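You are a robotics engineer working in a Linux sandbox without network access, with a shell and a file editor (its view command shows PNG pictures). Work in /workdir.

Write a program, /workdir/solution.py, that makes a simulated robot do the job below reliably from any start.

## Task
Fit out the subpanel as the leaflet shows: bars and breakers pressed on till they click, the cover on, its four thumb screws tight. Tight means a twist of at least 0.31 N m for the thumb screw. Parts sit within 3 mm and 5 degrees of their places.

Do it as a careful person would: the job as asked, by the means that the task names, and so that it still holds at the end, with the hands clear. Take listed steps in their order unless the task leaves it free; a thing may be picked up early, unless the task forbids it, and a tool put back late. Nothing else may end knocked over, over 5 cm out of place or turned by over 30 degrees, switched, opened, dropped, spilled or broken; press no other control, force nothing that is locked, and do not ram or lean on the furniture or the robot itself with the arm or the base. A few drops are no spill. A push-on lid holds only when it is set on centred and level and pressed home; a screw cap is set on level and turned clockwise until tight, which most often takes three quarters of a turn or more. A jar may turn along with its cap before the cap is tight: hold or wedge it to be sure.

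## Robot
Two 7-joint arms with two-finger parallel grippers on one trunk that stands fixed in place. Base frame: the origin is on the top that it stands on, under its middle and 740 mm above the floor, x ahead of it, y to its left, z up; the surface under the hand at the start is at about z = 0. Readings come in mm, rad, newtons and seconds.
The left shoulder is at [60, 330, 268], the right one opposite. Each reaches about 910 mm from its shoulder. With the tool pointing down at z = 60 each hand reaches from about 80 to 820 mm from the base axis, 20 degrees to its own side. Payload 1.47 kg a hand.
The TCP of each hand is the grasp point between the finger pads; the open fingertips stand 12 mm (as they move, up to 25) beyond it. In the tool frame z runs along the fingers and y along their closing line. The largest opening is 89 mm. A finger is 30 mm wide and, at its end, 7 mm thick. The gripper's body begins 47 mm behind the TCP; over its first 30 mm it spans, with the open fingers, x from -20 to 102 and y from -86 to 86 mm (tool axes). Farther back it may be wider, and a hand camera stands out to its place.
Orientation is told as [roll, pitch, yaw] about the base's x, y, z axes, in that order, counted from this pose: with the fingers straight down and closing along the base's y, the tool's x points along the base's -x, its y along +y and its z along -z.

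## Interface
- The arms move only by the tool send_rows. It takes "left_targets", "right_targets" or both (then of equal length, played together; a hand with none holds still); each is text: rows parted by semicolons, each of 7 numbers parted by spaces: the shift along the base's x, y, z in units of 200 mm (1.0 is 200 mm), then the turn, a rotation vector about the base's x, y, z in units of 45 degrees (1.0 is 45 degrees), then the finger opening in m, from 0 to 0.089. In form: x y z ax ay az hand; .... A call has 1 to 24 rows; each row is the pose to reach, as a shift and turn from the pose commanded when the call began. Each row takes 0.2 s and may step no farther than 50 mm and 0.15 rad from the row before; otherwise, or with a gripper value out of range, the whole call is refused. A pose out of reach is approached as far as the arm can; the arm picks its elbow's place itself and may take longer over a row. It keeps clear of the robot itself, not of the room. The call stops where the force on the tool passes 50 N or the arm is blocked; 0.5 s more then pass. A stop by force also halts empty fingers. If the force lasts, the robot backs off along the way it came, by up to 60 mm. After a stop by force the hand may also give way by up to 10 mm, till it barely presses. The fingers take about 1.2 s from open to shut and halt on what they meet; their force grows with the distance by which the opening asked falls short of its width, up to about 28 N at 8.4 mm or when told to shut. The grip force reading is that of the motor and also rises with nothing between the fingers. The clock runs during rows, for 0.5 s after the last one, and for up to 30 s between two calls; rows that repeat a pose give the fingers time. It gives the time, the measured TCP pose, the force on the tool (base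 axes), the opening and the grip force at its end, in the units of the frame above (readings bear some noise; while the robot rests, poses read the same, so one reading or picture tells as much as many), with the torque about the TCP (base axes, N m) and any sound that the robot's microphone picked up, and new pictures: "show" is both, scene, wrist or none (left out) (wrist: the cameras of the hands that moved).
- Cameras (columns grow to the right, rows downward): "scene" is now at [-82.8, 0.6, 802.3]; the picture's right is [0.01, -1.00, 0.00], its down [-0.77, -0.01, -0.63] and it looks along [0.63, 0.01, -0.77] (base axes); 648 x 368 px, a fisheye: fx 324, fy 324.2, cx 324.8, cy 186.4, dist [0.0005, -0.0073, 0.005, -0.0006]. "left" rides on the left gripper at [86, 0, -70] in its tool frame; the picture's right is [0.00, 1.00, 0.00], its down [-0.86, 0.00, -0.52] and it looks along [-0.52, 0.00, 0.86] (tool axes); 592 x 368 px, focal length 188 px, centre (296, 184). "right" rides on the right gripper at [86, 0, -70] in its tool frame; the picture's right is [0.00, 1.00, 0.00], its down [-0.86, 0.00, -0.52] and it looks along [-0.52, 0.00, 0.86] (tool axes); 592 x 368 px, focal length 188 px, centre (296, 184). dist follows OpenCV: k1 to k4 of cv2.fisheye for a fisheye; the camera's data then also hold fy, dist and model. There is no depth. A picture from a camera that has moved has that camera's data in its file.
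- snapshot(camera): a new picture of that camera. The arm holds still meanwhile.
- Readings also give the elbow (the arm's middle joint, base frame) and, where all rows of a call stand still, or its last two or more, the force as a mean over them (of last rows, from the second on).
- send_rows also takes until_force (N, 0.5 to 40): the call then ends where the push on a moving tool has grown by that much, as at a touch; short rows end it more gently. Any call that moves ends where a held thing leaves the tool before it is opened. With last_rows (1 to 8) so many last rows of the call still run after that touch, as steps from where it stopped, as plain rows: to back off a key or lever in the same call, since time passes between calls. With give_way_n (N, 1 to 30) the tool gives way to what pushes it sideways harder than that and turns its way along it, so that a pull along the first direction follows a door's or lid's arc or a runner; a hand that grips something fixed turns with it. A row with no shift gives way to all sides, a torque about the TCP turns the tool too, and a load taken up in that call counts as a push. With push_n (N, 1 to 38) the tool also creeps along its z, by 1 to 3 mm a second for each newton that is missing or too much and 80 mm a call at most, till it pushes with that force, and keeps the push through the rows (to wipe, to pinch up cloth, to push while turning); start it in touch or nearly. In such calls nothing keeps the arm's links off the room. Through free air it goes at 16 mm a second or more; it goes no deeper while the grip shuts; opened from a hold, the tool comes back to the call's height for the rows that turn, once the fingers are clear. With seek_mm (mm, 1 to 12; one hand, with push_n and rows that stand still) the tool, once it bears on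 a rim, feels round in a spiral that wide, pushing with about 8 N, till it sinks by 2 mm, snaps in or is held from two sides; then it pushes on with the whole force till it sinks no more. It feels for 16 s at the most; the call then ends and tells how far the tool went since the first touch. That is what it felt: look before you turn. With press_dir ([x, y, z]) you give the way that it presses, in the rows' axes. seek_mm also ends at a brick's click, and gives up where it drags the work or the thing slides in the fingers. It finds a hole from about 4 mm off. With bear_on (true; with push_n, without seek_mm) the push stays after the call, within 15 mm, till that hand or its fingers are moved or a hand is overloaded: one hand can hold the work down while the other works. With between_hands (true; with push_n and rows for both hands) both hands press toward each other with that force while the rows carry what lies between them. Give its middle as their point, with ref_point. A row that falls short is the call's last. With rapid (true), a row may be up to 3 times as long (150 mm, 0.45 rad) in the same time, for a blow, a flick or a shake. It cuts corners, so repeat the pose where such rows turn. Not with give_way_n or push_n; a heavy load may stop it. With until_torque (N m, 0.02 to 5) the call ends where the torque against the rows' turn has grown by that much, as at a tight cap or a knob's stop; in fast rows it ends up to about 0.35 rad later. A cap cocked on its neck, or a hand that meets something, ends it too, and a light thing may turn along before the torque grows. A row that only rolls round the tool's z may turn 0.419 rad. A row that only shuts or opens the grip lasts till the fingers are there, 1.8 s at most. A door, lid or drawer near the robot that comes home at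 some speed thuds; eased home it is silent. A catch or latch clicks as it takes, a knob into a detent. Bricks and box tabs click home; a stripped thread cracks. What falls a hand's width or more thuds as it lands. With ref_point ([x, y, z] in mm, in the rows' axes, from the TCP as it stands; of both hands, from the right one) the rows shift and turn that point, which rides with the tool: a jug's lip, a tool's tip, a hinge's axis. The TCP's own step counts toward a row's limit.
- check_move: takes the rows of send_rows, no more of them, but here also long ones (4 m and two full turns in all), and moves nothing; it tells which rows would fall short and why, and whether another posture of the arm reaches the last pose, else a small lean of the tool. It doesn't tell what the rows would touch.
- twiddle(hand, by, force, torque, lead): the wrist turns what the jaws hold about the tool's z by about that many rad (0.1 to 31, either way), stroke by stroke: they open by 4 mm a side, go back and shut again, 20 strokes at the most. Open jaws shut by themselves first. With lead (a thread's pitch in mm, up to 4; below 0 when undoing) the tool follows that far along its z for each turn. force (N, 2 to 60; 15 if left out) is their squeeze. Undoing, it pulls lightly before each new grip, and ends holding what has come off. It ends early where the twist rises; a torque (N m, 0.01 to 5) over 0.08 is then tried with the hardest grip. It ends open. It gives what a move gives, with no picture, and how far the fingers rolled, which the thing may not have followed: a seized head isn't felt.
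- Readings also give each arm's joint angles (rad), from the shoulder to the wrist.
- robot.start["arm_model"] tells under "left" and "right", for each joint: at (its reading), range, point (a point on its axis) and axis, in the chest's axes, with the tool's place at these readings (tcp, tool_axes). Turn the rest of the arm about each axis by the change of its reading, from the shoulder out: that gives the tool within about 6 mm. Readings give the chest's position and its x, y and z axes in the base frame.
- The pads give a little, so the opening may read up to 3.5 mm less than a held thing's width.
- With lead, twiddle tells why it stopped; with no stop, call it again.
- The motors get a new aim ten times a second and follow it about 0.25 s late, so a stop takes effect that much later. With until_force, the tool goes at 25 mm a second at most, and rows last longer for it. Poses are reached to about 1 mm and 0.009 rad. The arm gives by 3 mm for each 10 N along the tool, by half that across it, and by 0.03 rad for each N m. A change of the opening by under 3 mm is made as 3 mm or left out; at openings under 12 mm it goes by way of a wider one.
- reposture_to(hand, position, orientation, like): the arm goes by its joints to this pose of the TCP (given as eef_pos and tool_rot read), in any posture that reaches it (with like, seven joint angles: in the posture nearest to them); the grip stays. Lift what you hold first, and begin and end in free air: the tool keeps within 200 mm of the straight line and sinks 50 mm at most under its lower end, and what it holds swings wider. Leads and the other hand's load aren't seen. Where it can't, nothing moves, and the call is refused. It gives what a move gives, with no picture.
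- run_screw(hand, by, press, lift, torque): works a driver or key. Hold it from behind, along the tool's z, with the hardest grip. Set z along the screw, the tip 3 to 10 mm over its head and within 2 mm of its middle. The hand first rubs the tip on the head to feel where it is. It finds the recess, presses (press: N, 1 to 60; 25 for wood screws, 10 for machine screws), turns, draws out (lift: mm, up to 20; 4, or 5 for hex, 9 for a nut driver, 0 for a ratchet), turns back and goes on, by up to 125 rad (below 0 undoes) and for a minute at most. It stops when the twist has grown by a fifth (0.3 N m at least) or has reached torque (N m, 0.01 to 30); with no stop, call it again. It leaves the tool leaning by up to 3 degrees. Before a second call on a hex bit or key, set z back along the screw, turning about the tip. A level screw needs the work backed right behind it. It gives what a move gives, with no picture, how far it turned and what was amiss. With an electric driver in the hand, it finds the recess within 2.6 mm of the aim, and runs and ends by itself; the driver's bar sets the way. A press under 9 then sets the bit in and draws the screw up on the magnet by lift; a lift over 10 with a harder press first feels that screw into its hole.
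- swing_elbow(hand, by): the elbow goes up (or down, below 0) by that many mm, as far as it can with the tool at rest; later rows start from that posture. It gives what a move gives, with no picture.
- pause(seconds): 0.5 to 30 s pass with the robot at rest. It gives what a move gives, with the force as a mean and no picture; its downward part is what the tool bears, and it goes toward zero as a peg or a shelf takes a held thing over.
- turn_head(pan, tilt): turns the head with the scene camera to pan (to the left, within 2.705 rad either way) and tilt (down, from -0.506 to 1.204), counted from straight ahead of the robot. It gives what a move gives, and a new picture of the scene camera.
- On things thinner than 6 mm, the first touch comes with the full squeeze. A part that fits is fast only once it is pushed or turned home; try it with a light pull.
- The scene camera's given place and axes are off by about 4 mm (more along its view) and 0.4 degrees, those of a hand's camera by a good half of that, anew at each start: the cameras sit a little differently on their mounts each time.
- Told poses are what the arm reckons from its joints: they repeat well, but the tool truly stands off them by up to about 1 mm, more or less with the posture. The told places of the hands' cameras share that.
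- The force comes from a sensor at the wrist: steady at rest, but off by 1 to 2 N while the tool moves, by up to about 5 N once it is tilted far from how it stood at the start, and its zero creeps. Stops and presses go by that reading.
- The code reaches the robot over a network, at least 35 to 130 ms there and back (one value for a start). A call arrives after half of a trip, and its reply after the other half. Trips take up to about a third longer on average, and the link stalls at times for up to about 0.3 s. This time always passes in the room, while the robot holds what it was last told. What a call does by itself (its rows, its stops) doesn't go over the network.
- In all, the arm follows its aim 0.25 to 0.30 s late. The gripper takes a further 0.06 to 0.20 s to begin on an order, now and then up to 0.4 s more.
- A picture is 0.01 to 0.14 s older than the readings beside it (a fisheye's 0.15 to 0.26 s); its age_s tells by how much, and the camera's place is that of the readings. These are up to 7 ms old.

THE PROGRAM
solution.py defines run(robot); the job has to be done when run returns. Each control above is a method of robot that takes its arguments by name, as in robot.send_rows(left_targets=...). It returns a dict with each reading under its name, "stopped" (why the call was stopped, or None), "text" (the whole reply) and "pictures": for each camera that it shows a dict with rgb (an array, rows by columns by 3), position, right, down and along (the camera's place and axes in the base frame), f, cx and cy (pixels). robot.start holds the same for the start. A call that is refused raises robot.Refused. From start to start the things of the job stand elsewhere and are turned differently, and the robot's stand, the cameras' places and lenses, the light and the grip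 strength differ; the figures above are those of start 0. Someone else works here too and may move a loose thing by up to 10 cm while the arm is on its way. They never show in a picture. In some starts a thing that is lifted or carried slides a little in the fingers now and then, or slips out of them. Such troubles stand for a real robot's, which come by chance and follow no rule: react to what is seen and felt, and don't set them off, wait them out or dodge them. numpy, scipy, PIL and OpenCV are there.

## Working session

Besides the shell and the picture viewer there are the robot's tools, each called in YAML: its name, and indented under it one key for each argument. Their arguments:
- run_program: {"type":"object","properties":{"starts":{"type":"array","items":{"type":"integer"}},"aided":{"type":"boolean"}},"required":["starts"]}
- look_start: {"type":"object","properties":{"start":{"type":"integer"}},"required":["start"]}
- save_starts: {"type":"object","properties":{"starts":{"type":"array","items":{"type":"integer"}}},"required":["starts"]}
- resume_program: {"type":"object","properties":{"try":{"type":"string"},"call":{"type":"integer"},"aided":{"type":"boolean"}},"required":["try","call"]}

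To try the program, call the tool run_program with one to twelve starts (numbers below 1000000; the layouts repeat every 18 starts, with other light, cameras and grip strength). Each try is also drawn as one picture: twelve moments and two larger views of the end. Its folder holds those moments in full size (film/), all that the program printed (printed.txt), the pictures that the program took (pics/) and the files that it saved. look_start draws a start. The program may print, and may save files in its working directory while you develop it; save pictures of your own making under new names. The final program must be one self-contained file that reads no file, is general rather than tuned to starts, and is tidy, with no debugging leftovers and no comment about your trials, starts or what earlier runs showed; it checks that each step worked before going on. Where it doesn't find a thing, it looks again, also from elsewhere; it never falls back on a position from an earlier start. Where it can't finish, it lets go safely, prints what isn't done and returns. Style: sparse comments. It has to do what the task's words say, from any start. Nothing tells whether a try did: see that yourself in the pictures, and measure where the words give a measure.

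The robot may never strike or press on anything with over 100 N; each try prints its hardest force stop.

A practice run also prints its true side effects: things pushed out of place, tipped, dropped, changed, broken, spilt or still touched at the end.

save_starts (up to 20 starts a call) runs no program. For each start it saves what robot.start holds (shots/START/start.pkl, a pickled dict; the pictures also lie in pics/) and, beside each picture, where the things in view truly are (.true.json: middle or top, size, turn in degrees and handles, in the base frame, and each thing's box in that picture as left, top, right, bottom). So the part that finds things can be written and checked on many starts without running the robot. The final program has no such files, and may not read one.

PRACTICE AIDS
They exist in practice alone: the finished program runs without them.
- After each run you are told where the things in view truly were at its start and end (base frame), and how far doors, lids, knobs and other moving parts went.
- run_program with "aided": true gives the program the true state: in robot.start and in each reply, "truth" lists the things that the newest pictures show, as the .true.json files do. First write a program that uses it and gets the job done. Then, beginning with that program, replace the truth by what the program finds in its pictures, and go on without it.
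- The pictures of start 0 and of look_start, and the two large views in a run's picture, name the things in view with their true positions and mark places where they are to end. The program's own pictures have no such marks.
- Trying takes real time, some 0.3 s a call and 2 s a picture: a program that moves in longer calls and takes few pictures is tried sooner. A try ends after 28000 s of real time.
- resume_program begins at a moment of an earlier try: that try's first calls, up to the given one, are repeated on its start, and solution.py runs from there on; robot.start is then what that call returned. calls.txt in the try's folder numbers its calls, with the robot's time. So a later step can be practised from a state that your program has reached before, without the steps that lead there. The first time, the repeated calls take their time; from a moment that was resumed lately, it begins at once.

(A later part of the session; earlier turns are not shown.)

View /workdir/v/all_scene0.png

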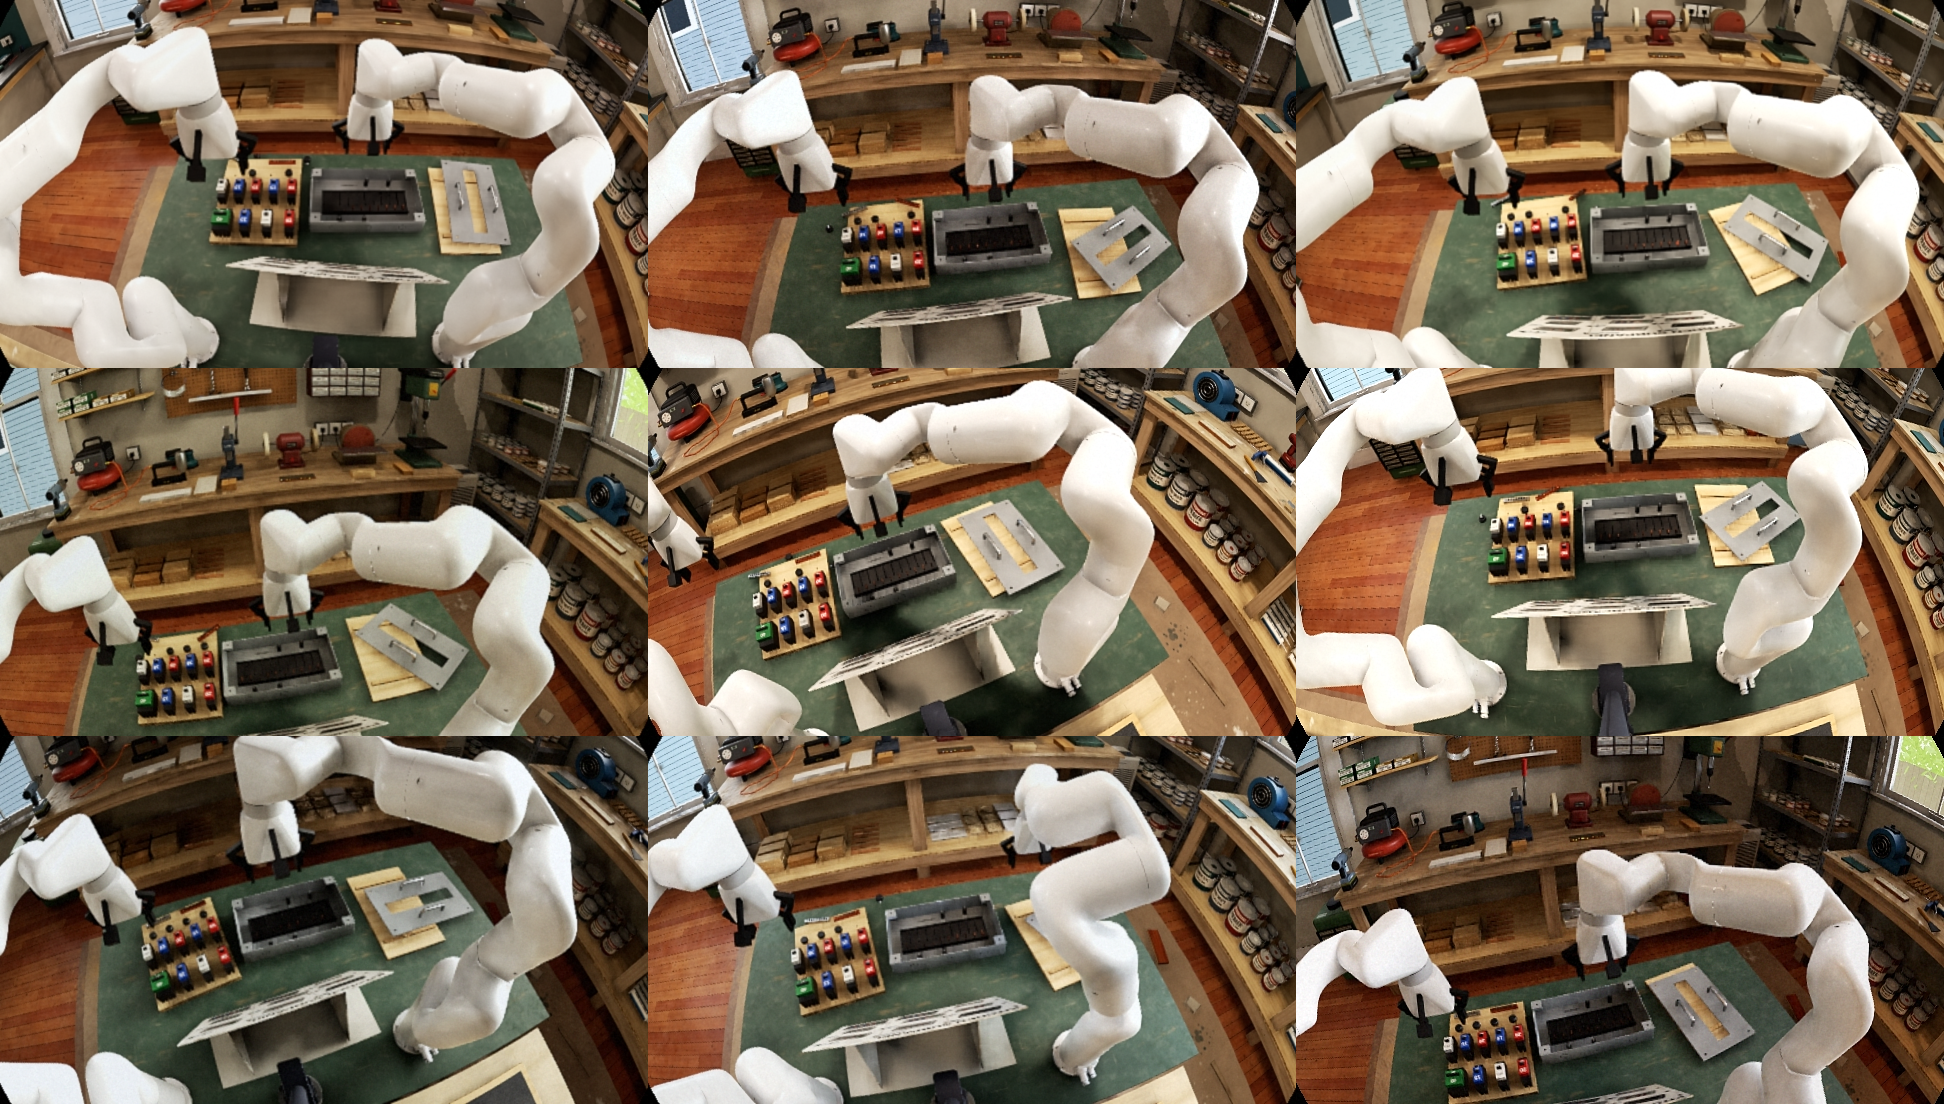

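View /workdir/v/all_left0.png

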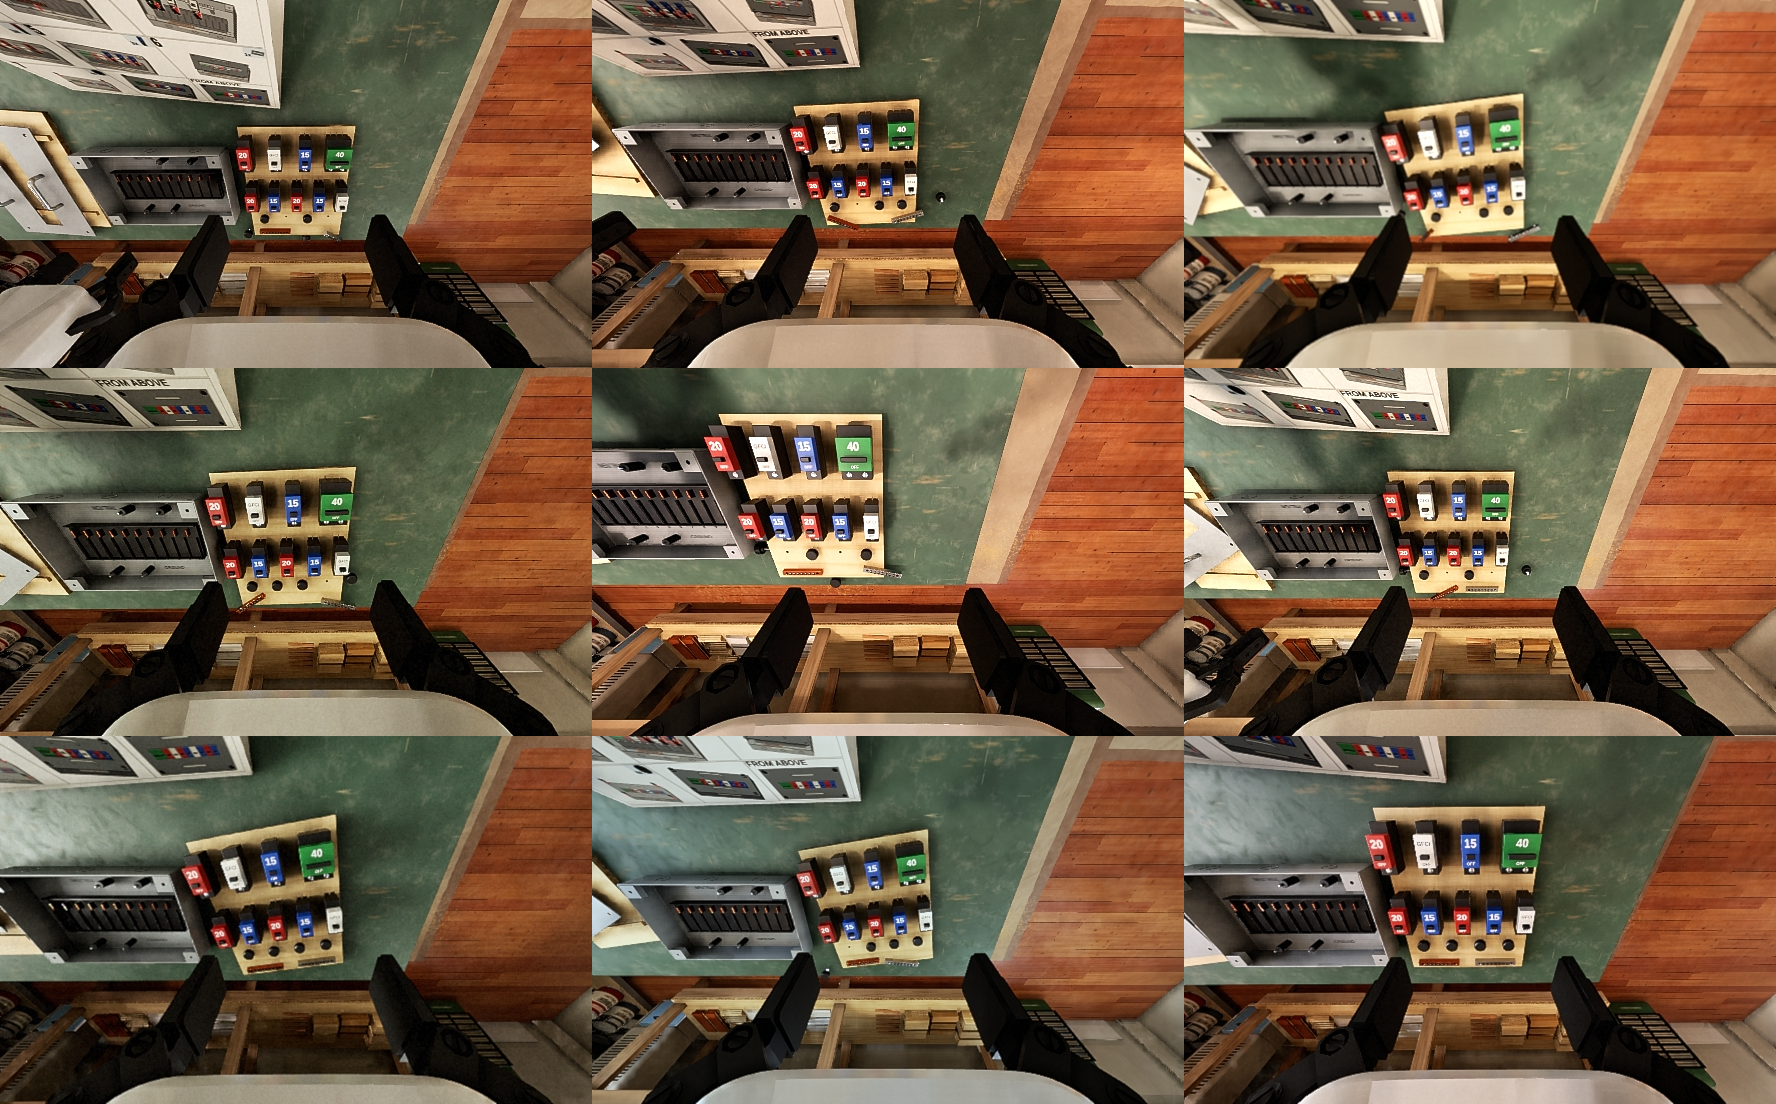

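```bash
cd /workdir; cat > dev/base.py <<'E'
import numpy as np, cv2, pickle
from scipy.spatial.transform import Rotation as Rot
R0 = np.diag([-1.0, 1.0, -1.0])
def rz(a): return Rot.from_euler('z', a).as_matrix()
def ry(a): return Rot.from_euler('y', a).as_matrix()
def rx(a): return Rot.from_euler('x', a).as_matrix()
def down(yaw=0, pitch=0, roll=0): return rz(np.radians(yaw)) @ ry(np.radians(pitch)) @ rx(np.radians(roll)) @ R0
class Bot:
    def __init__(s, robot):
        s.r = robot; s.last = robot.start; s.n = 0
        s.grip = {h: min(89, s.last[h+'_opening']+0.3) for h in ('left','right')}
        s.log = []
    def pos(s, h): return np.array(s.last[h+'_eef_pos'], float)
    def rot(s, h): return Rot.from_euler('xyz', s.last[h+'_tool_rot']).as_matrix() @ R0
    def call(s, name, **k):
        s.last = getattr(s.r, name)(**k)
        return s.last
    def rows(s, h, rows, **k):
        t = ';'.join(' '.join('%.6f' % v for v in list(np.array(d)/200)+list(np.array(w)/(np.pi/4))+[g/1000]) for d, w, g in rows)
        s.grip[h] = rows[-1][2]
        return s.call('send_rows', **{h+'_targets': t}, **k)
    def move(s, h, p=None, R=None, g=None, step=40, turn=None, **k):
        p0, Ra = s.pos(h), s.rot(h)
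        d = np.zeros(3) if p is None else np.array(p, float) - p0
        w = np.zeros(3) if R is None else Rot.from_matrix(R @ Ra.T).as_rotvec()
        if turn is not None: w = np.array(turn, float)
        g = s.grip[h] if g is None else g
        n = int(max(1, np.ceil(np.linalg.norm(d)/step), np.ceil(np.linalg.norm(w)/0.14)))
        done = 0
        while done < n:
            m = min(24, n-done)
            r = s.rows(h, [(d*(i+1)/n, w*(i+1)/n, g) for i in range(m)], **k)
            done += m
            if r['stopped']: print('STOP', r['stopped']); break
        return r
    def shut(s, h, g):
        return s.rows(h, [(np.zeros(3), np.zeros(3), g)])
    def snap(s, h, tag=''):
        r = s.r.snapshot(camera=h)
        pic = r['pictures'][h]
        pic = dict(pic); pic['tcp'] = {a: (s.pos(a), s.rot(a)) for a in ('left','right')}; pic['tag'] = tag; pic['cam'] = h
        pic['truth'] = r.get('truth')
        s.log.append(pic)
        return pic
    def dump(s): pickle.dump(s.log, open('log.pkl', 'wb'))
    def say(s, h, tag=''):
        r = s.last
        print(tag, 't', r['clock'], h, r[h+'_eef_pos'], r[h+'_tool_rot'], 'F', r[h+'_ft_force'], 'T', r[h+'_torque'], 'op', r[h+'_opening'], r[h+'_gripper_force'], 'stop', r['stopped'], {k: v for k, v in r.items() if 'sound' in k or 'heard' in k})
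E
cat > dev/e1.py <<'E'
def run(robot):
    b = Bot(robot)
    b.move('right', [450, -450, 330]); b.say('right')
    print(b.last['text'])
    b.move('left', [450, 200, 350])
    b.move('left', turn=[0,0,np.pi/2]);b.move('left', turn=[0,0,np.pi/2]); b.say('left')
    for p,pitch in (([400,0,300],20),([380,0,200],30),([340,110,230],30),([340,-110,230],30),([340,0,230],30),([370,110,120],30),([370,0,120],30),([370,-110,120],30)):
        b.move('left', np.array(p)+[0,0,40 if p[2]<150 else 0], down(180,-pitch)); b.say('left'); b.snap('left')
    b.dump()
E
cat dev/base.py dev/e1.py > solution.py; python3 - <<'E'
import pickle,numpy as np,sys
sys.path.insert(0,'dev')
from base import *
print(down(180,-20)@np.array([-0.52,0,0.86]), down(180,-20)@np.array([86,0,-70]),down(180,-30)@np.array([86,0,-70]))
for s in range(18):
  p=pickle.load(open(f'shots/{s}/start.pkl','rb'))['pictures']['scene']
E
```

```text
[-7.82777486e-01  9.58625943e-17 -6.30285179e-01] [ 1.04754975e+02 -1.28287845e-14  3.63647511e+01] [ 1.09478185e+02 -1.34072109e-14  1.76217783e+01]
```

run_program:
  starts: [0]
  aided: true

```text
start 0: the program ran to its end; ended at 23 s after 20 calls; force stops 0; side effects: none; picture: runs/003_start0/film.png
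truly, at the start (base frame, mm): dead front cover middle [501.0, -486.0, 38.0], turned -6.0 degrees; double breaker middle [401.0, 296.0, 51.0], turned 90.0 degrees; plug-on breaker middle [517.0, 101.0, 51.0], turned 90.0 degrees; plug-on breaker middle [516.0, 317.0, 51.0], turned 90.0 degrees; plug-on breaker middle [402.0, 100.0, 51.0], turned 90.0 degrees; plug-on breaker middle [516.0, 155.0, 51.0], turned 90.0 degrees; plug-on breaker middle [401.0, 163.0, 51.0], turned 90.0 degrees; plug-on breaker middle [516.0, 263.0, 51.0], turned 90.0 degrees; plug-on breaker middle [516.0, 209.0, 51.0], turned 90.0 degrees; plug-on breaker middle [401.0, 226.0, 51.0], turned 90.0 degrees; neutral bar middle [678.0, 320.0, 23.0], turned 43.0 degrees; ground bar middle [653.0, 145.0, 24.0], turned 90.0 degrees; thumb screw middle [602.0, 119.0, 21.0], turned 90.0 degrees; thumb screw middle [668.0, 63.0, 14.0], turned -50.0 degrees; thumb screw middle [601.0, 239.0, 21.0], turned 90.0 degrees; thumb screw middle [687.0, 238.0, 9.0], turned 52.0 degrees
truly, at the end (base frame, mm): dead front cover middle [501.0, -486.0, 38.0], turned -6.0 degrees; double breaker middle [401.0, 296.0, 51.0], turned 90.0 degrees; plug-on breaker middle [517.0, 101.0, 51.0], turned 90.0 degrees; plug-on breaker middle [402.0, 100.0, 51.0], turned 90.0 degrees; plug-on breaker middle [516.0, 155.0, 51.0], turned 90.0 degrees; plug-on breaker middle [401.0, 163.0, 51.0], turned 90.0 degrees; plug-on breaker middle [516.0, 263.0, 51.0], turned 90.0 degrees; plug-on breaker middle [516.0, 209.0, 51.0], turned 90.0 degrees; plug-on breaker middle [401.0, 226.0, 51.0], turned 90.0 degrees; neutral bar middle [678.0, 320.0, 23.0], turned 43.0 degrees; ground bar middle [653.0, 145.0, 24.0],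 turned 90.0 degrees; thumb screw middle [602.0, 119.0, 21.0], turned 90.0 degrees; thumb screw middle [668.0, 63.0, 14.0], turned -50.0 degrees; thumb screw middle [687.0, 238.0, 9.0], turned 52.0 degrees; subpanel box middle [498.0, -120.0, 28.0], turned 90.0 degrees; subpanel leaflet middle [199.0, -26.0, 133.0], turned 85.0 degrees
 t 2.6 right [449.9, -449.7, 330.4] [0.0, -0.002, -0.003] F [0.1, -0.1, -0.2] T [0.03, 0.0, 0.0] op 88.7 0.1 stop None {}
clock: 2.6
left_eef_pos: [330.3, 209.4, 354.6]
left_tool_rot: [0.0, 0.0, 0.0]
left_ft_force: [0.0, 0.0, 0.1]
left_torque: [-0.01, 0.0, 0.0]
left_opening: 88.7
left_gripper_force: 0.1
left_joint angles: [1.044, -0.691, -0.41, 2.213, -0.257, 1.576, -2.424]
left_elbow: [2.8, 469.9, 524.9]
right_eef_pos: [449.9, -449.7, 330.4]
right_tool_rot: [0.0, -0.002, -0.003]
right_ft_force: [0.1, -0.1, -0.2]
right_torque: [0.03, 0.0, 0.0]
right_opening: 88.7
right_gripper_force: 0.1
right_joint angles: [0.944, -0.52, -0.97, 1.981, -0.424, 1.48, -3.056]
right_elbow: [25.0, -453.0, 537.0]
right joints allow a turn about the tool's z of: [6.283, -0.524]
chest position: [0.1, 0.0, 268.1]
chest axes: [[1.0, 0.0, 0.0], [0.0, 1.0, 0.0], [0.0, 0.0, 1.0]]
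head pan, tilt: [0.009, 0.883]
 t 10.2 left [450.4, 199.9, 350.7] [0.0, 0.0, -3.138] F [0.0, 0.5, -0.3] T [-0.08, 0.0, 0.0] op 88.7 0.1 stop None {}
 t 12.1 left [399.2, 0.1, 299.1] [0.003, -0.351, 3.136] F [-0.5, 0.4, -0.2] T [-0.06, -0.06, 0.02] op 88.7 0.0 stop None {}
 t 13.4 left [381.0, -0.1, 201.0] [-0.002, -0.522, -3.138] F [-0.1, 0.2, -0.1] T [-0.02, 0.0, 0.0] op 88.7 0.1 stop None {}
 t 15.1 left [339.4, 110.6, 229.1] [0.002, -0.52, 3.138] F [0.0, 0.5, -0.6] T [-0.06, 0.02, 0.02] op 88.7 0.0 stop None {}
 t 17.0 left [340.8, -110.6, 230.3] [-0.007, -0.529, -3.136] F [0.2, 0.3, -0.3] T [-0.05, 0.06, 0.03] op 88.7 0.1 stop None {}
 t 18.6 left [339.7, 0.3, 229.8] [0.005, -0.522, 3.14] F [0.2, -0.1, 0.0] T [0.02, 0.02, -0.01] op 88.7 0.0 stop None {}
 t 20.1 left [369.5, 110.4, 160.4] [0.007, -0.524, 3.14] F [0.5, 0.8, -0.1] T [-0.09, 0.07, 0.06] op 88.7 0.0 stop None {}
 t 21.4 left [370.4, -1.0, 159.3] [-0.007, -0.522, 3.14] F [0.2, 0.5, -0.5] T [-0.08, 0.06, 0.05] op 88.7 0.2 stop None {}
 t 22.8 left [369.5, -109.7, 159.8] [0.0, -0.522, -3.138] F [0.4, 0.6, -0.3] T [-0.07, 0.08, 0.04] op 88.7 0.0 stop None {}
```

```bash
cd /workdir; ls runs/003_start0 runs/003_start0/pics; head -c 1500 runs/003_start0/calls.txt; cat > dev/mont.py <<'E'
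import sys,pickle,cv2,numpy as np
# usage: mont.py run idxs scale cols
L=pickle.load(open(sys.argv[1]+'/log.pkl','rb'))
idx=eval(sys.argv[2]) if sys.argv[2]!='all' else range(len(L))
sc=float(sys.argv[3]); cols=int(sys.argv[4])
ims=[]
for i in idx:
    im=cv2.resize(L[i]['rgb'][:368,:592,::-1],None,fx=sc,fy=sc,interpolation=cv2.INTER_CUBIC)
    cv2.putText(im,f"{i} {L[i].get('tag','')}",(5,im.shape[0]-8),0,0.6,(0,255,255),2); ims.append(im)
while len(ims)%cols: ims.append(ims[0]*0)
cv2.imwrite('v/m.png',np.vstack([np.hstack(ims[i:i+cols]) for i in range(0,len(ims),cols)]))
E
python3 dev/mont.py runs/003_start0 '[0,1,4,6]' 1.5 2
```

```text
runs/003_start0:
calls.txt
film
film.png
log.pkl
pics
printed.txt
solution.py

runs/003_start0/pics:
000_left.json
000_left.png
000_right.json
000_right.png
000_scene.json
000_scene.png
007_left.json
007_left.png
010_left.json
010_left.png
012_left.json
012_left.png
014_left.json
014_left.png
017_left.json
017_left.png
019_left.json
019_left.png
021_left.json
021_left.png
023_left.json
023_left.png
1 2.6 s send_rows
2 4.1 s send_rows
3 7.1 s send_rows
4 10.2 s send_rows
5 12.1 s send_rows
6 12.2 s snapshot
7 13.4 s send_rows
8 13.5 s snapshot
9 15.1 s send_rows
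10 15.2 s snapshot
11 17.0 s send_rows
12 17.1 s snapshot
13 18.6 s send_rows
14 18.6 s snapshot
15 20.1 s send_rows
16 20.2 s snapshot
17 21.4 s send_rows
18 21.5 s snapshot
19 22.8 s send_rows
20 22.8 s snapshot
```

View /workdir/v/m.png

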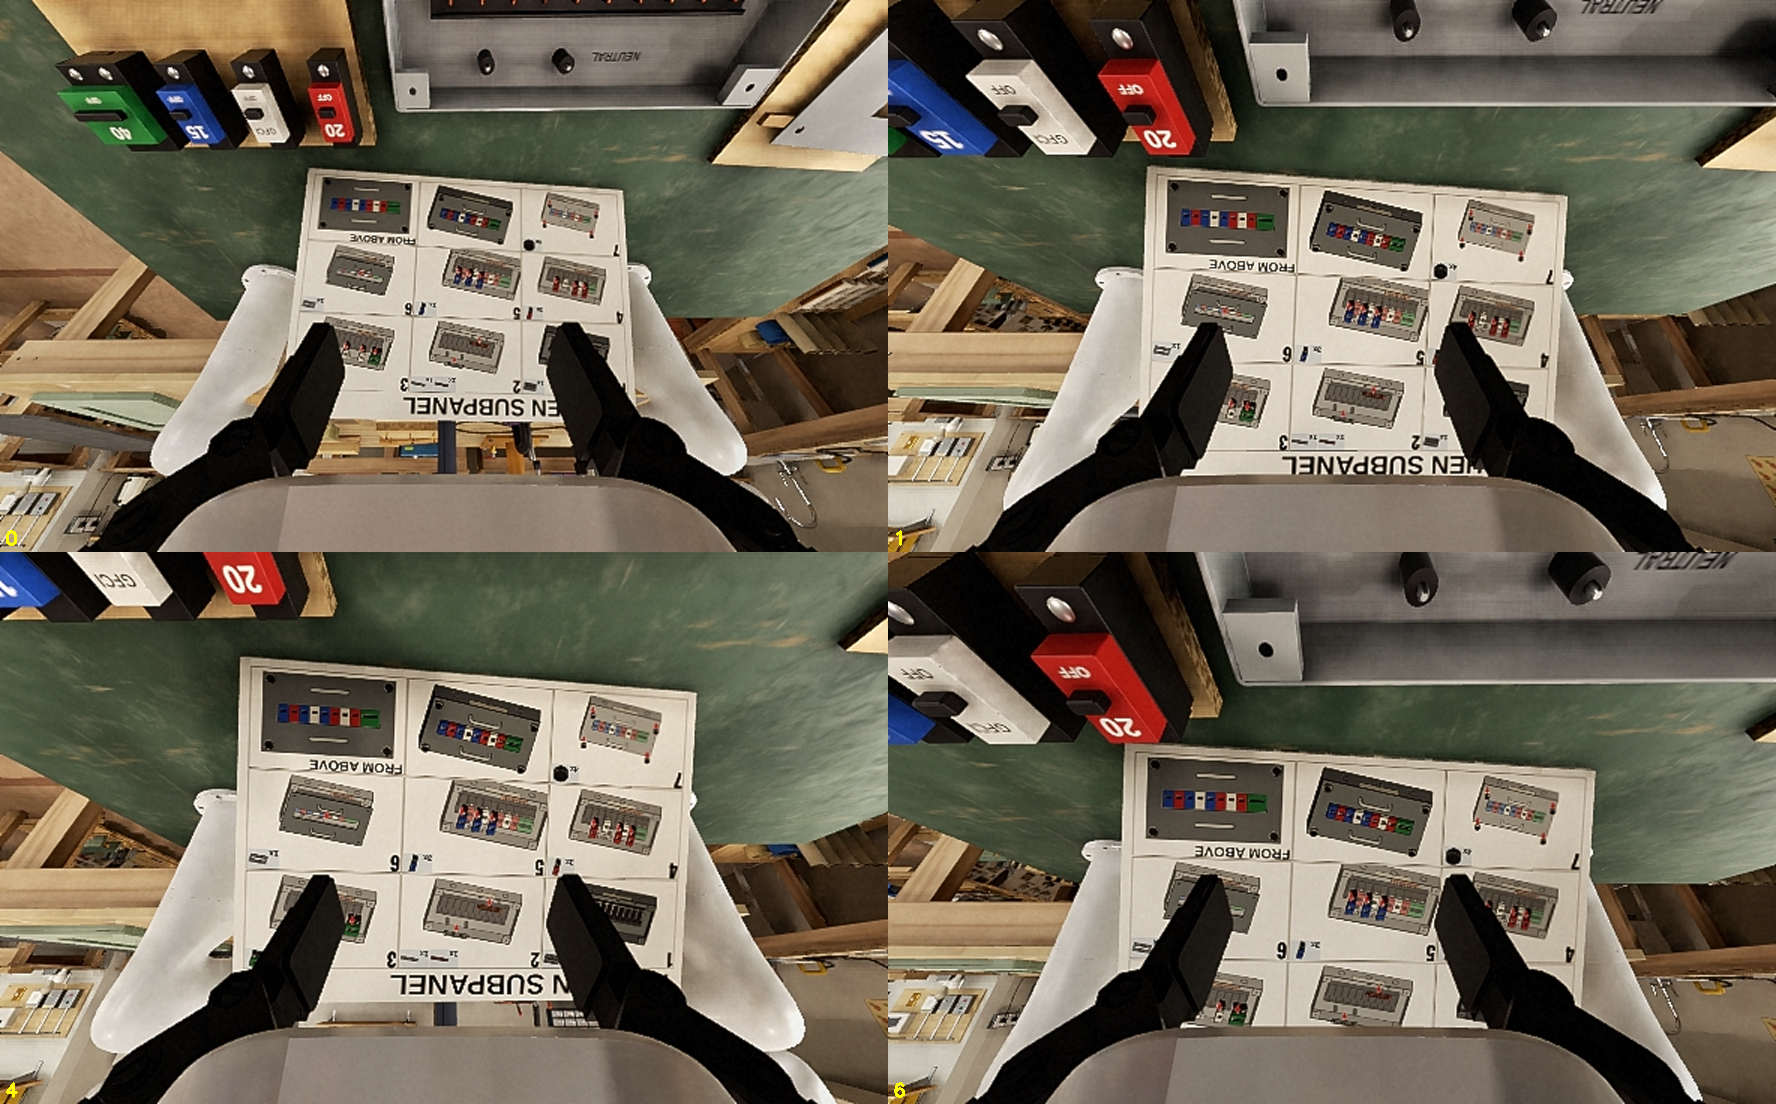

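```bash
cd /workdir; cat > dev/e2.py <<'E'
def run(robot):
    b = Bot(robot)
    b.move('right', [450, -520, 330])
    b.move('left', [450, 200, 350])
    b.move('left', turn=[0,0,np.pi/2]);b.move('left', turn=[0,0,np.pi/2-0.087])
    Y=rz(np.radians(-5)); c=np.array([199,-26,133.]); t=np.radians(35)
    n=Y@[np.cos(t),0,np.sin(t)]; up=Y@[-np.sin(t),0,np.cos(t)]; side=Y@[0,1,0]
    b.move('left',[380,100,330],down(175,-30))
    for v,us in ((90,(125,0,-125)),(-5,(-125,0,125)),(-90,(125,0,-125))):
        for u in us:
            b.move('left', c+side*u+up*(v+35)+n*42, down(175,-30)); b.say('left'); b.snap('left')
    b.move('left',[420,0,280],down(175))
    for p in ([560,-120,130],[500,-120,100],[500,-220,100],[500,-20,100],[440,-120,100],[420,150,130],[420,270,130],[620,130,100],[680,300,100]):
        b.move('left',[b.pos('left')[0],b.pos('left')[1],150]); b.move('left',[p[0],p[1],150]);b.move('left',p,down(180)); b.say('left'); b.snap('left')
    b.move('left',[420,250,280],down(180)); b.move('left',None,down(90))
    for p in ([401,296,110],[401,130,110],[500,-30,110],[602,119,70],[653,145,70]):
        b.move('left',[b.pos('left')[0],b.pos('left')[1],150]); b.move('left',[p[0],p[1],150]);b.move('left',p,down(90)); b.say('left'); b.snap('left')
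    b.move('left',[420,250,280]); b.move('left',None,down(0))
    for p in ([401,296,110],[401,130,110],[500,-120,100],[560,-120,100],[602,119,100],[668,63,70],[687,238,70],[678,320,80]):
        b.move('left',[b.pos('left')[0],b.pos('left')[1],150]); b.move('left',[p[0],p[1],150]);b.move('left',p,down(0)); b.say('left'); b.snap('left')
    b.move('left',[420,250,280])
    for p in ([500,-486,250],[500,-486,150],[580,-486,100],[420,-486,100]):
        b.move('right',p,down(0)); b.say('right'); b.snap('right')
    b.dump()
E
cat dev/base.py dev/e2.py > solution.py
```

```text
(no output)
```

run_program:
  starts: [0]
  aided: true

```text
start 0: the program ran to its end; ended at 139 s after 125 calls; force stops 0; side effects: none; picture: runs/004_start0/film.png
truly, at the start (base frame, mm): dead front cover middle [501.0, -486.0, 38.0], turned -6.0 degrees; double breaker middle [401.0, 296.0, 51.0], turned 90.0 degrees; plug-on breaker middle [517.0, 101.0, 51.0], turned 90.0 degrees; plug-on breaker middle [516.0, 317.0, 51.0], turned 90.0 degrees; plug-on breaker middle [402.0, 100.0, 51.0], turned 90.0 degrees; plug-on breaker middle [516.0, 155.0, 51.0], turned 90.0 degrees; plug-on breaker middle [401.0, 163.0, 51.0], turned 90.0 degrees; plug-on breaker middle [516.0, 263.0, 51.0], turned 90.0 degrees; plug-on breaker middle [516.0, 209.0, 51.0], turned 90.0 degrees; plug-on breaker middle [401.0, 226.0, 51.0], turned 90.0 degrees; neutral bar middle [678.0, 320.0, 23.0], turned 43.0 degrees; ground bar middle [653.0, 145.0, 24.0], turned 90.0 degrees; thumb screw middle [602.0, 119.0, 21.0], turned 90.0 degrees; thumb screw middle [668.0, 63.0, 14.0], turned -50.0 degrees; thumb screw middle [601.0, 239.0, 21.0], turned 90.0 degrees; thumb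 screw middle [687.0, 238.0, 9.0], turned 52.0 degrees
truly, at the end (base frame, mm): dead front cover middle [501.0, -486.0, 38.0], turned -6.0 degrees; double breaker middle [401.0, 296.0, 51.0], turned 90.0 degrees; plug-on breaker middle [517.0, 101.0, 51.0], turned 90.0 degrees; plug-on breaker middle [516.0, 317.0, 51.0], turned 90.0 degrees; plug-on breaker middle [402.0, 100.0, 51.0], turned 90.0 degrees; plug-on breaker middle [516.0, 155.0, 51.0], turned 90.0 degrees; plug-on breaker middle [401.0, 163.0, 51.0], turned 90.0 degrees; plug-on breaker middle [516.0, 263.0, 51.0], turned 90.0 degrees; plug-on breaker middle [516.0, 209.0, 51.0], turned 90.0 degrees; plug-on breaker middle [401.0, 226.0, 51.0], turned 90.0 degrees; neutral bar middle [678.0, 320.0, 23.0], turned 43.0 degrees; ground bar middle [653.0, 145.0, 24.0], turned 90.0 degrees; thumb screw middle [602.0, 119.0, 21.0], turned 90.0 degrees; thumb screw middle [668.0, 63.0, 14.0], turned -50.0 degrees; thumb screw middle [601.0, 239.0, 21.0], turned 90.0 degrees; thumb screw middle [687.0, 238.0, 9.0], turned 52.0 degrees
 t 56.3 left [419.9, 270.7, 130.5] [0.0, -0.003, 3.138] F [-0.1, 0.4, -0.5] T [-0.05, -0.02, 0.0] op 88.7 0.0 stop None {}
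 t 60.3 left [620.0, 129.3, 101.1] [-0.002, 0.001, 3.14] F [-0.2, 0.2, 0.2] T [-0.03, -0.04, -0.01] op 88.7 0.0 stop None {}
 t 64.3 left [680.1, 299.0, 101.2] [-0.002, 0.003, 3.14] F [0.4, 0.3, -0.2] T [-0.04, 0.04, -0.01] op 88.7 0.1 stop None {}
 t 73.1 left [401.6, 296.1, 110.9] [0.0, -0.002, 1.568] F [-0.1, 0.1, 0.2] T [-0.02, -0.03, -0.01] op 88.7 0.1 stop None {}
 t 78.4 left [400.9, 129.4, 109.9] [-0.002, -0.002, 1.567] F [0.1, 0.3, 0.1] T [-0.04, 0.01, -0.01] op 88.7 0.0 stop None {}
 t 82.2 left [499.8, -29.9, 110.2] [-0.002, -0.001, 1.569] F [0.1, 0.7, -0.5] T [-0.11, 0.0, 0.0] op 88.7 0.1 stop None {}
 t 85.8 left [602.6, 119.6, 71.2] [0.003, -0.002, 1.576] F [-0.4, 0.1, 0.6] T [-0.01, -0.07, 0.01] op 88.7 0.0 stop None {}
 t 89.2 left [652.5, 146.0, 69.2] [0.002, -0.002, 1.576] F [-0.2, 0.2, -0.6] T [-0.04, -0.02, 0.0] op 88.7 0.2 stop None {}
 t 98.3 left [401.2, 296.5, 109.9] [0.0, 0.002, -0.002] F [0.1, 0.4, -0.2] T [-0.05, 0.02, -0.01] op 88.7 0.0 stop None {}
 t 103.5 left [400.6, 128.8, 109.2] [-0.002, 0.0, -0.002] F [-0.1, 0.7, -0.1] T [-0.11, -0.02, -0.01] op 88.7 0.0 stop None {}
 t 108.0 left [499.3, -120.6, 100.1] [-0.003, -0.002, -0.001] F [0.2, 0.3, 1.3] T [-0.06, 0.02, -0.01] op 88.7 0.0 stop None {}
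 t 112.1 left [560.6, -120.8, 99.7] [0.0, 0.002, -0.002] F [-0.1, 0.5, 0.1] T [-0.07, -0.02, 0.0] op 88.7 0.0 stop None {}
 t 117.2 left [602.3, 119.1, 101.3] [0.007, -0.002, -0.002] F [0.4, 0.5, 0.3] T [-0.07, 0.05, 0.0] op 88.7 0.0 stop None {}
 t 120.8 left [668.5, 63.0, 69.3] [-0.002, 0.002, 0.003] F [-0.2, 0.0, -0.5] T [0.0, -0.04, -0.01] op 88.7 0.1 stop None {}
 t 125.1 left [687.0, 237.8, 69.3] [-0.002, 0.002, 0.003] F [-0.3, 0.4, -0.5] T [-0.04, -0.04, 0.0] op 88.7 0.1 stop None {}
 t 129.8 left [677.6, 320.0, 80.2] [-0.002, 0.002, 0.003] F [-0.2, 0.5, -0.2] T [-0.07, -0.03, -0.01] op 88.7 0.1 stop None {}
 t 134.5 right [500.0, -487.3, 249.6] [-0.002, -0.002, -0.002] F [-0.6, 0.0, 0.3] T [0.01, -0.09, 0.0] op 88.7 0.0 stop None {}
 t 135.9 right [500.2, -485.8, 150.1] [0.007, 0.005, 0.0] F [-0.6, -0.1, 0.0] T [0.03, -0.11, 0.0] op 88.7 0.0 stop None {}
 t 137.2 right [580.0, -486.6, 99.6] [-0.002, 0.005, -0.002] F [-0.3, 0.0, 0.1] T [-0.01, -0.06, 0.01] op 88.7 0.1 stop None {}
 t 139.1 right [419.5, -485.1, 99.9] [-0.004, -0.009, 0.007] F [-0.3, 0.1, 0.0] T [0.01, -0.05, 0.01] op 88.7 0.0 stop None {}
```

```bash
cd /workdir; cat > dev/leaf.py <<'E'
import pickle,cv2,numpy as np,sys
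sys.path.insert(0,'dev')
from base import *
L=pickle.load(open('runs/004_start0/log.pkl','rb'))
def proj(p,X):
    d=X-p['position']; z=d@p['along']
    return (p['cx']+p['f']*(d@p['right'])/z).astype(np.float32),(p['cy']+p['f']*(d@p['down'])/z).astype(np.float32)
Y=rz(np.radians(-5)); c=np.array([199,-26,133.]); t=np.radians(35)
n=Y@[np.cos(t),0,np.sin(t)]; up=Y@[-np.sin(t),0,np.cos(t)]; side=Y@[0,1,0]
k=0;T={}
for v,us in ((90,(125,0,-125)),(-5,(-125,0,125)),(-90,(125,0,-125))):
    for u in us:
        U,V=np.meshgrid(np.arange(-75,75,.25)+u,np.arange(55,-55,-.25)+v-10)
        X=c+U[...,None]*side+V[...,None]*up
        T[v,u]=cv2.remap(L[k]['rgb'],*proj(L[k],X),cv2.INTER_CUBIC);k+=1
cv2.imwrite('v/m.png',np.vstack([np.hstack([T[v,u] for u in(-125,0,125)]) for v in (90,-5,-90)])[...,::-1])
E
python3 dev/leaf.py
```

```text
(no output)
```

View /workdir/v/m.png

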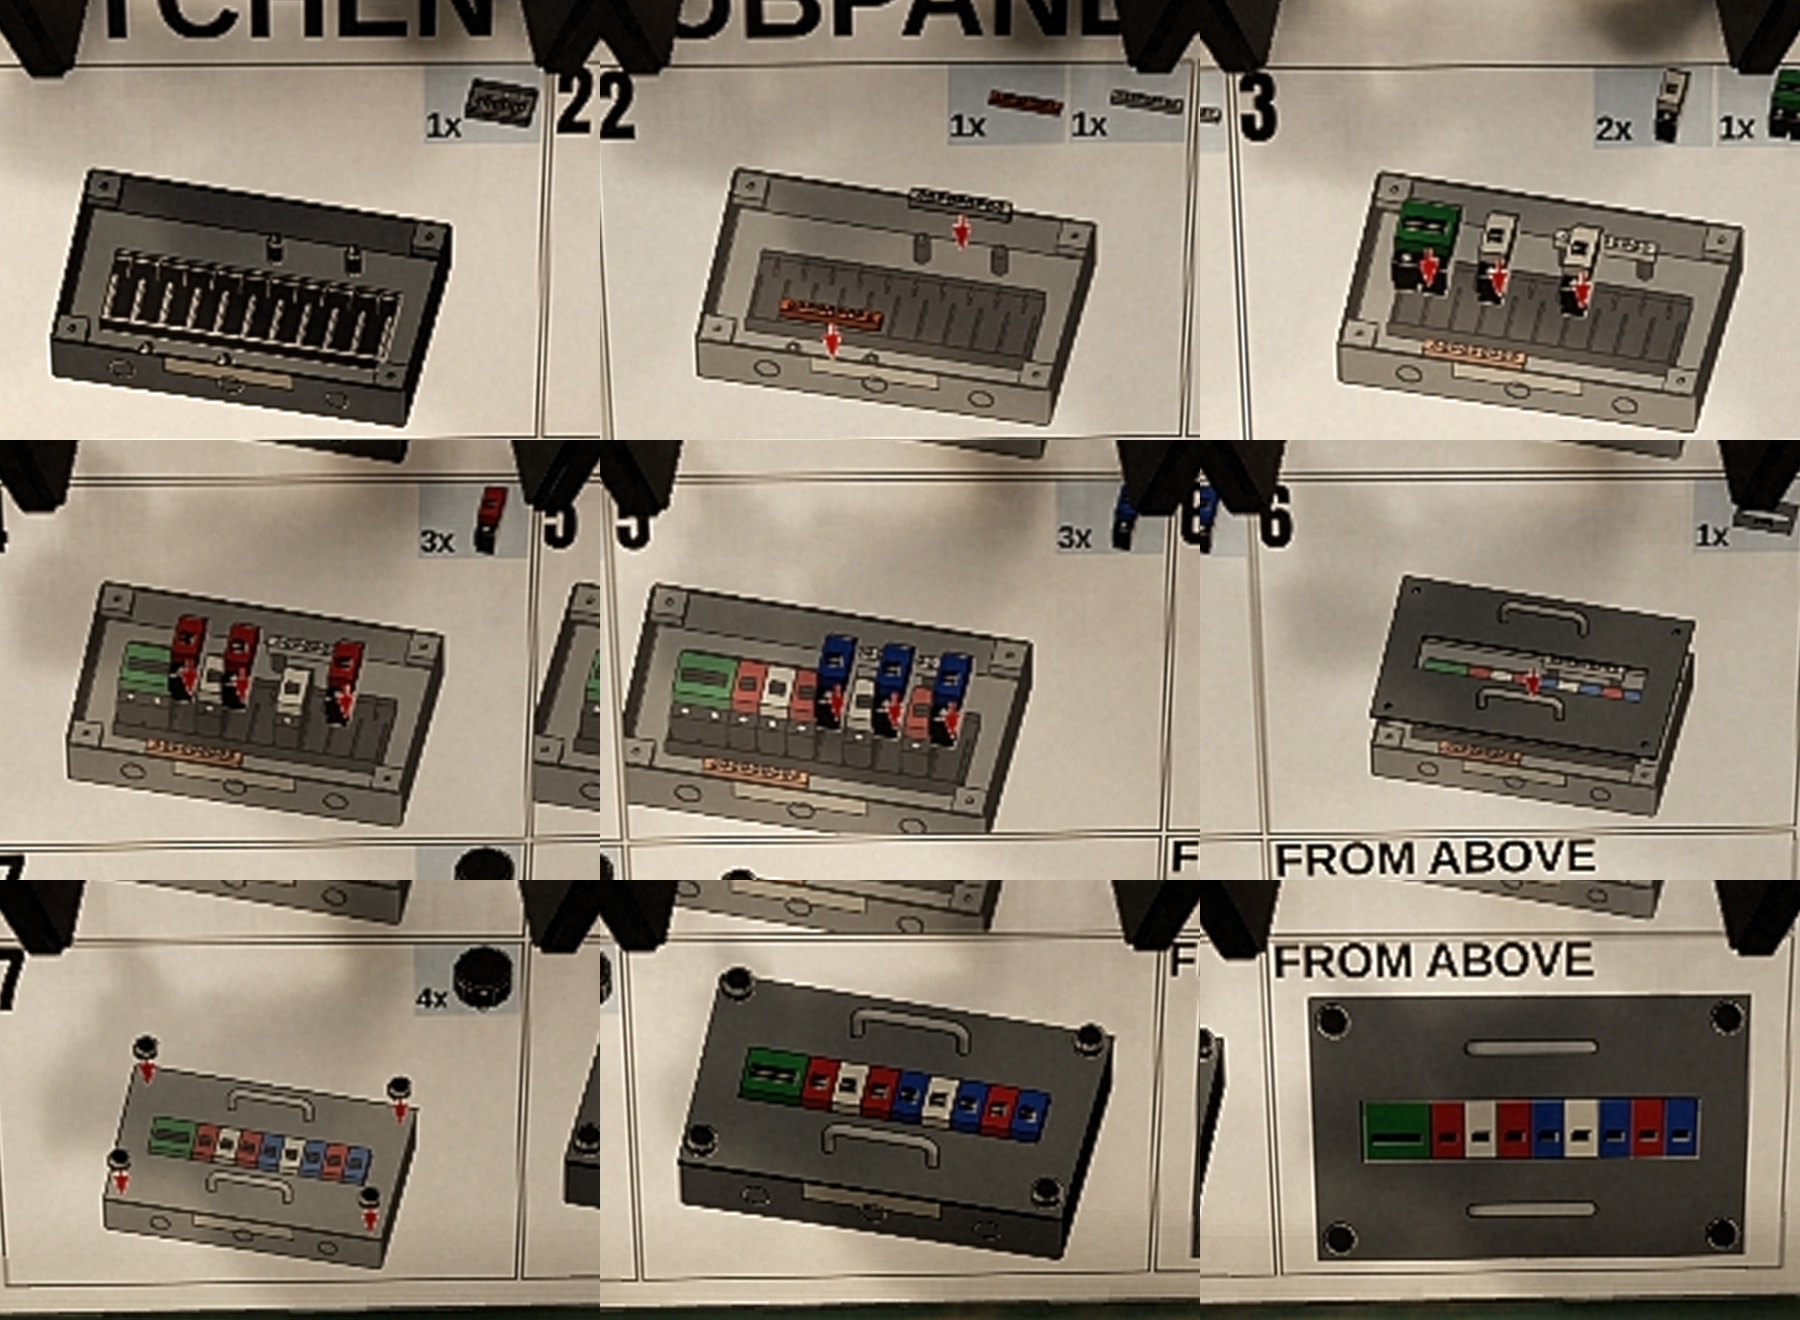

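```bash
cd /workdir; python3 dev/mont.py runs/004_start0 '[9,10,12,14,18,20]' 1.5 2; cp v/m.png v/m1.png;  python3 dev/mont.py runs/004_start0 '[21,22,25,28,29,30]' 1.5 2
```

```text
(no output)
```

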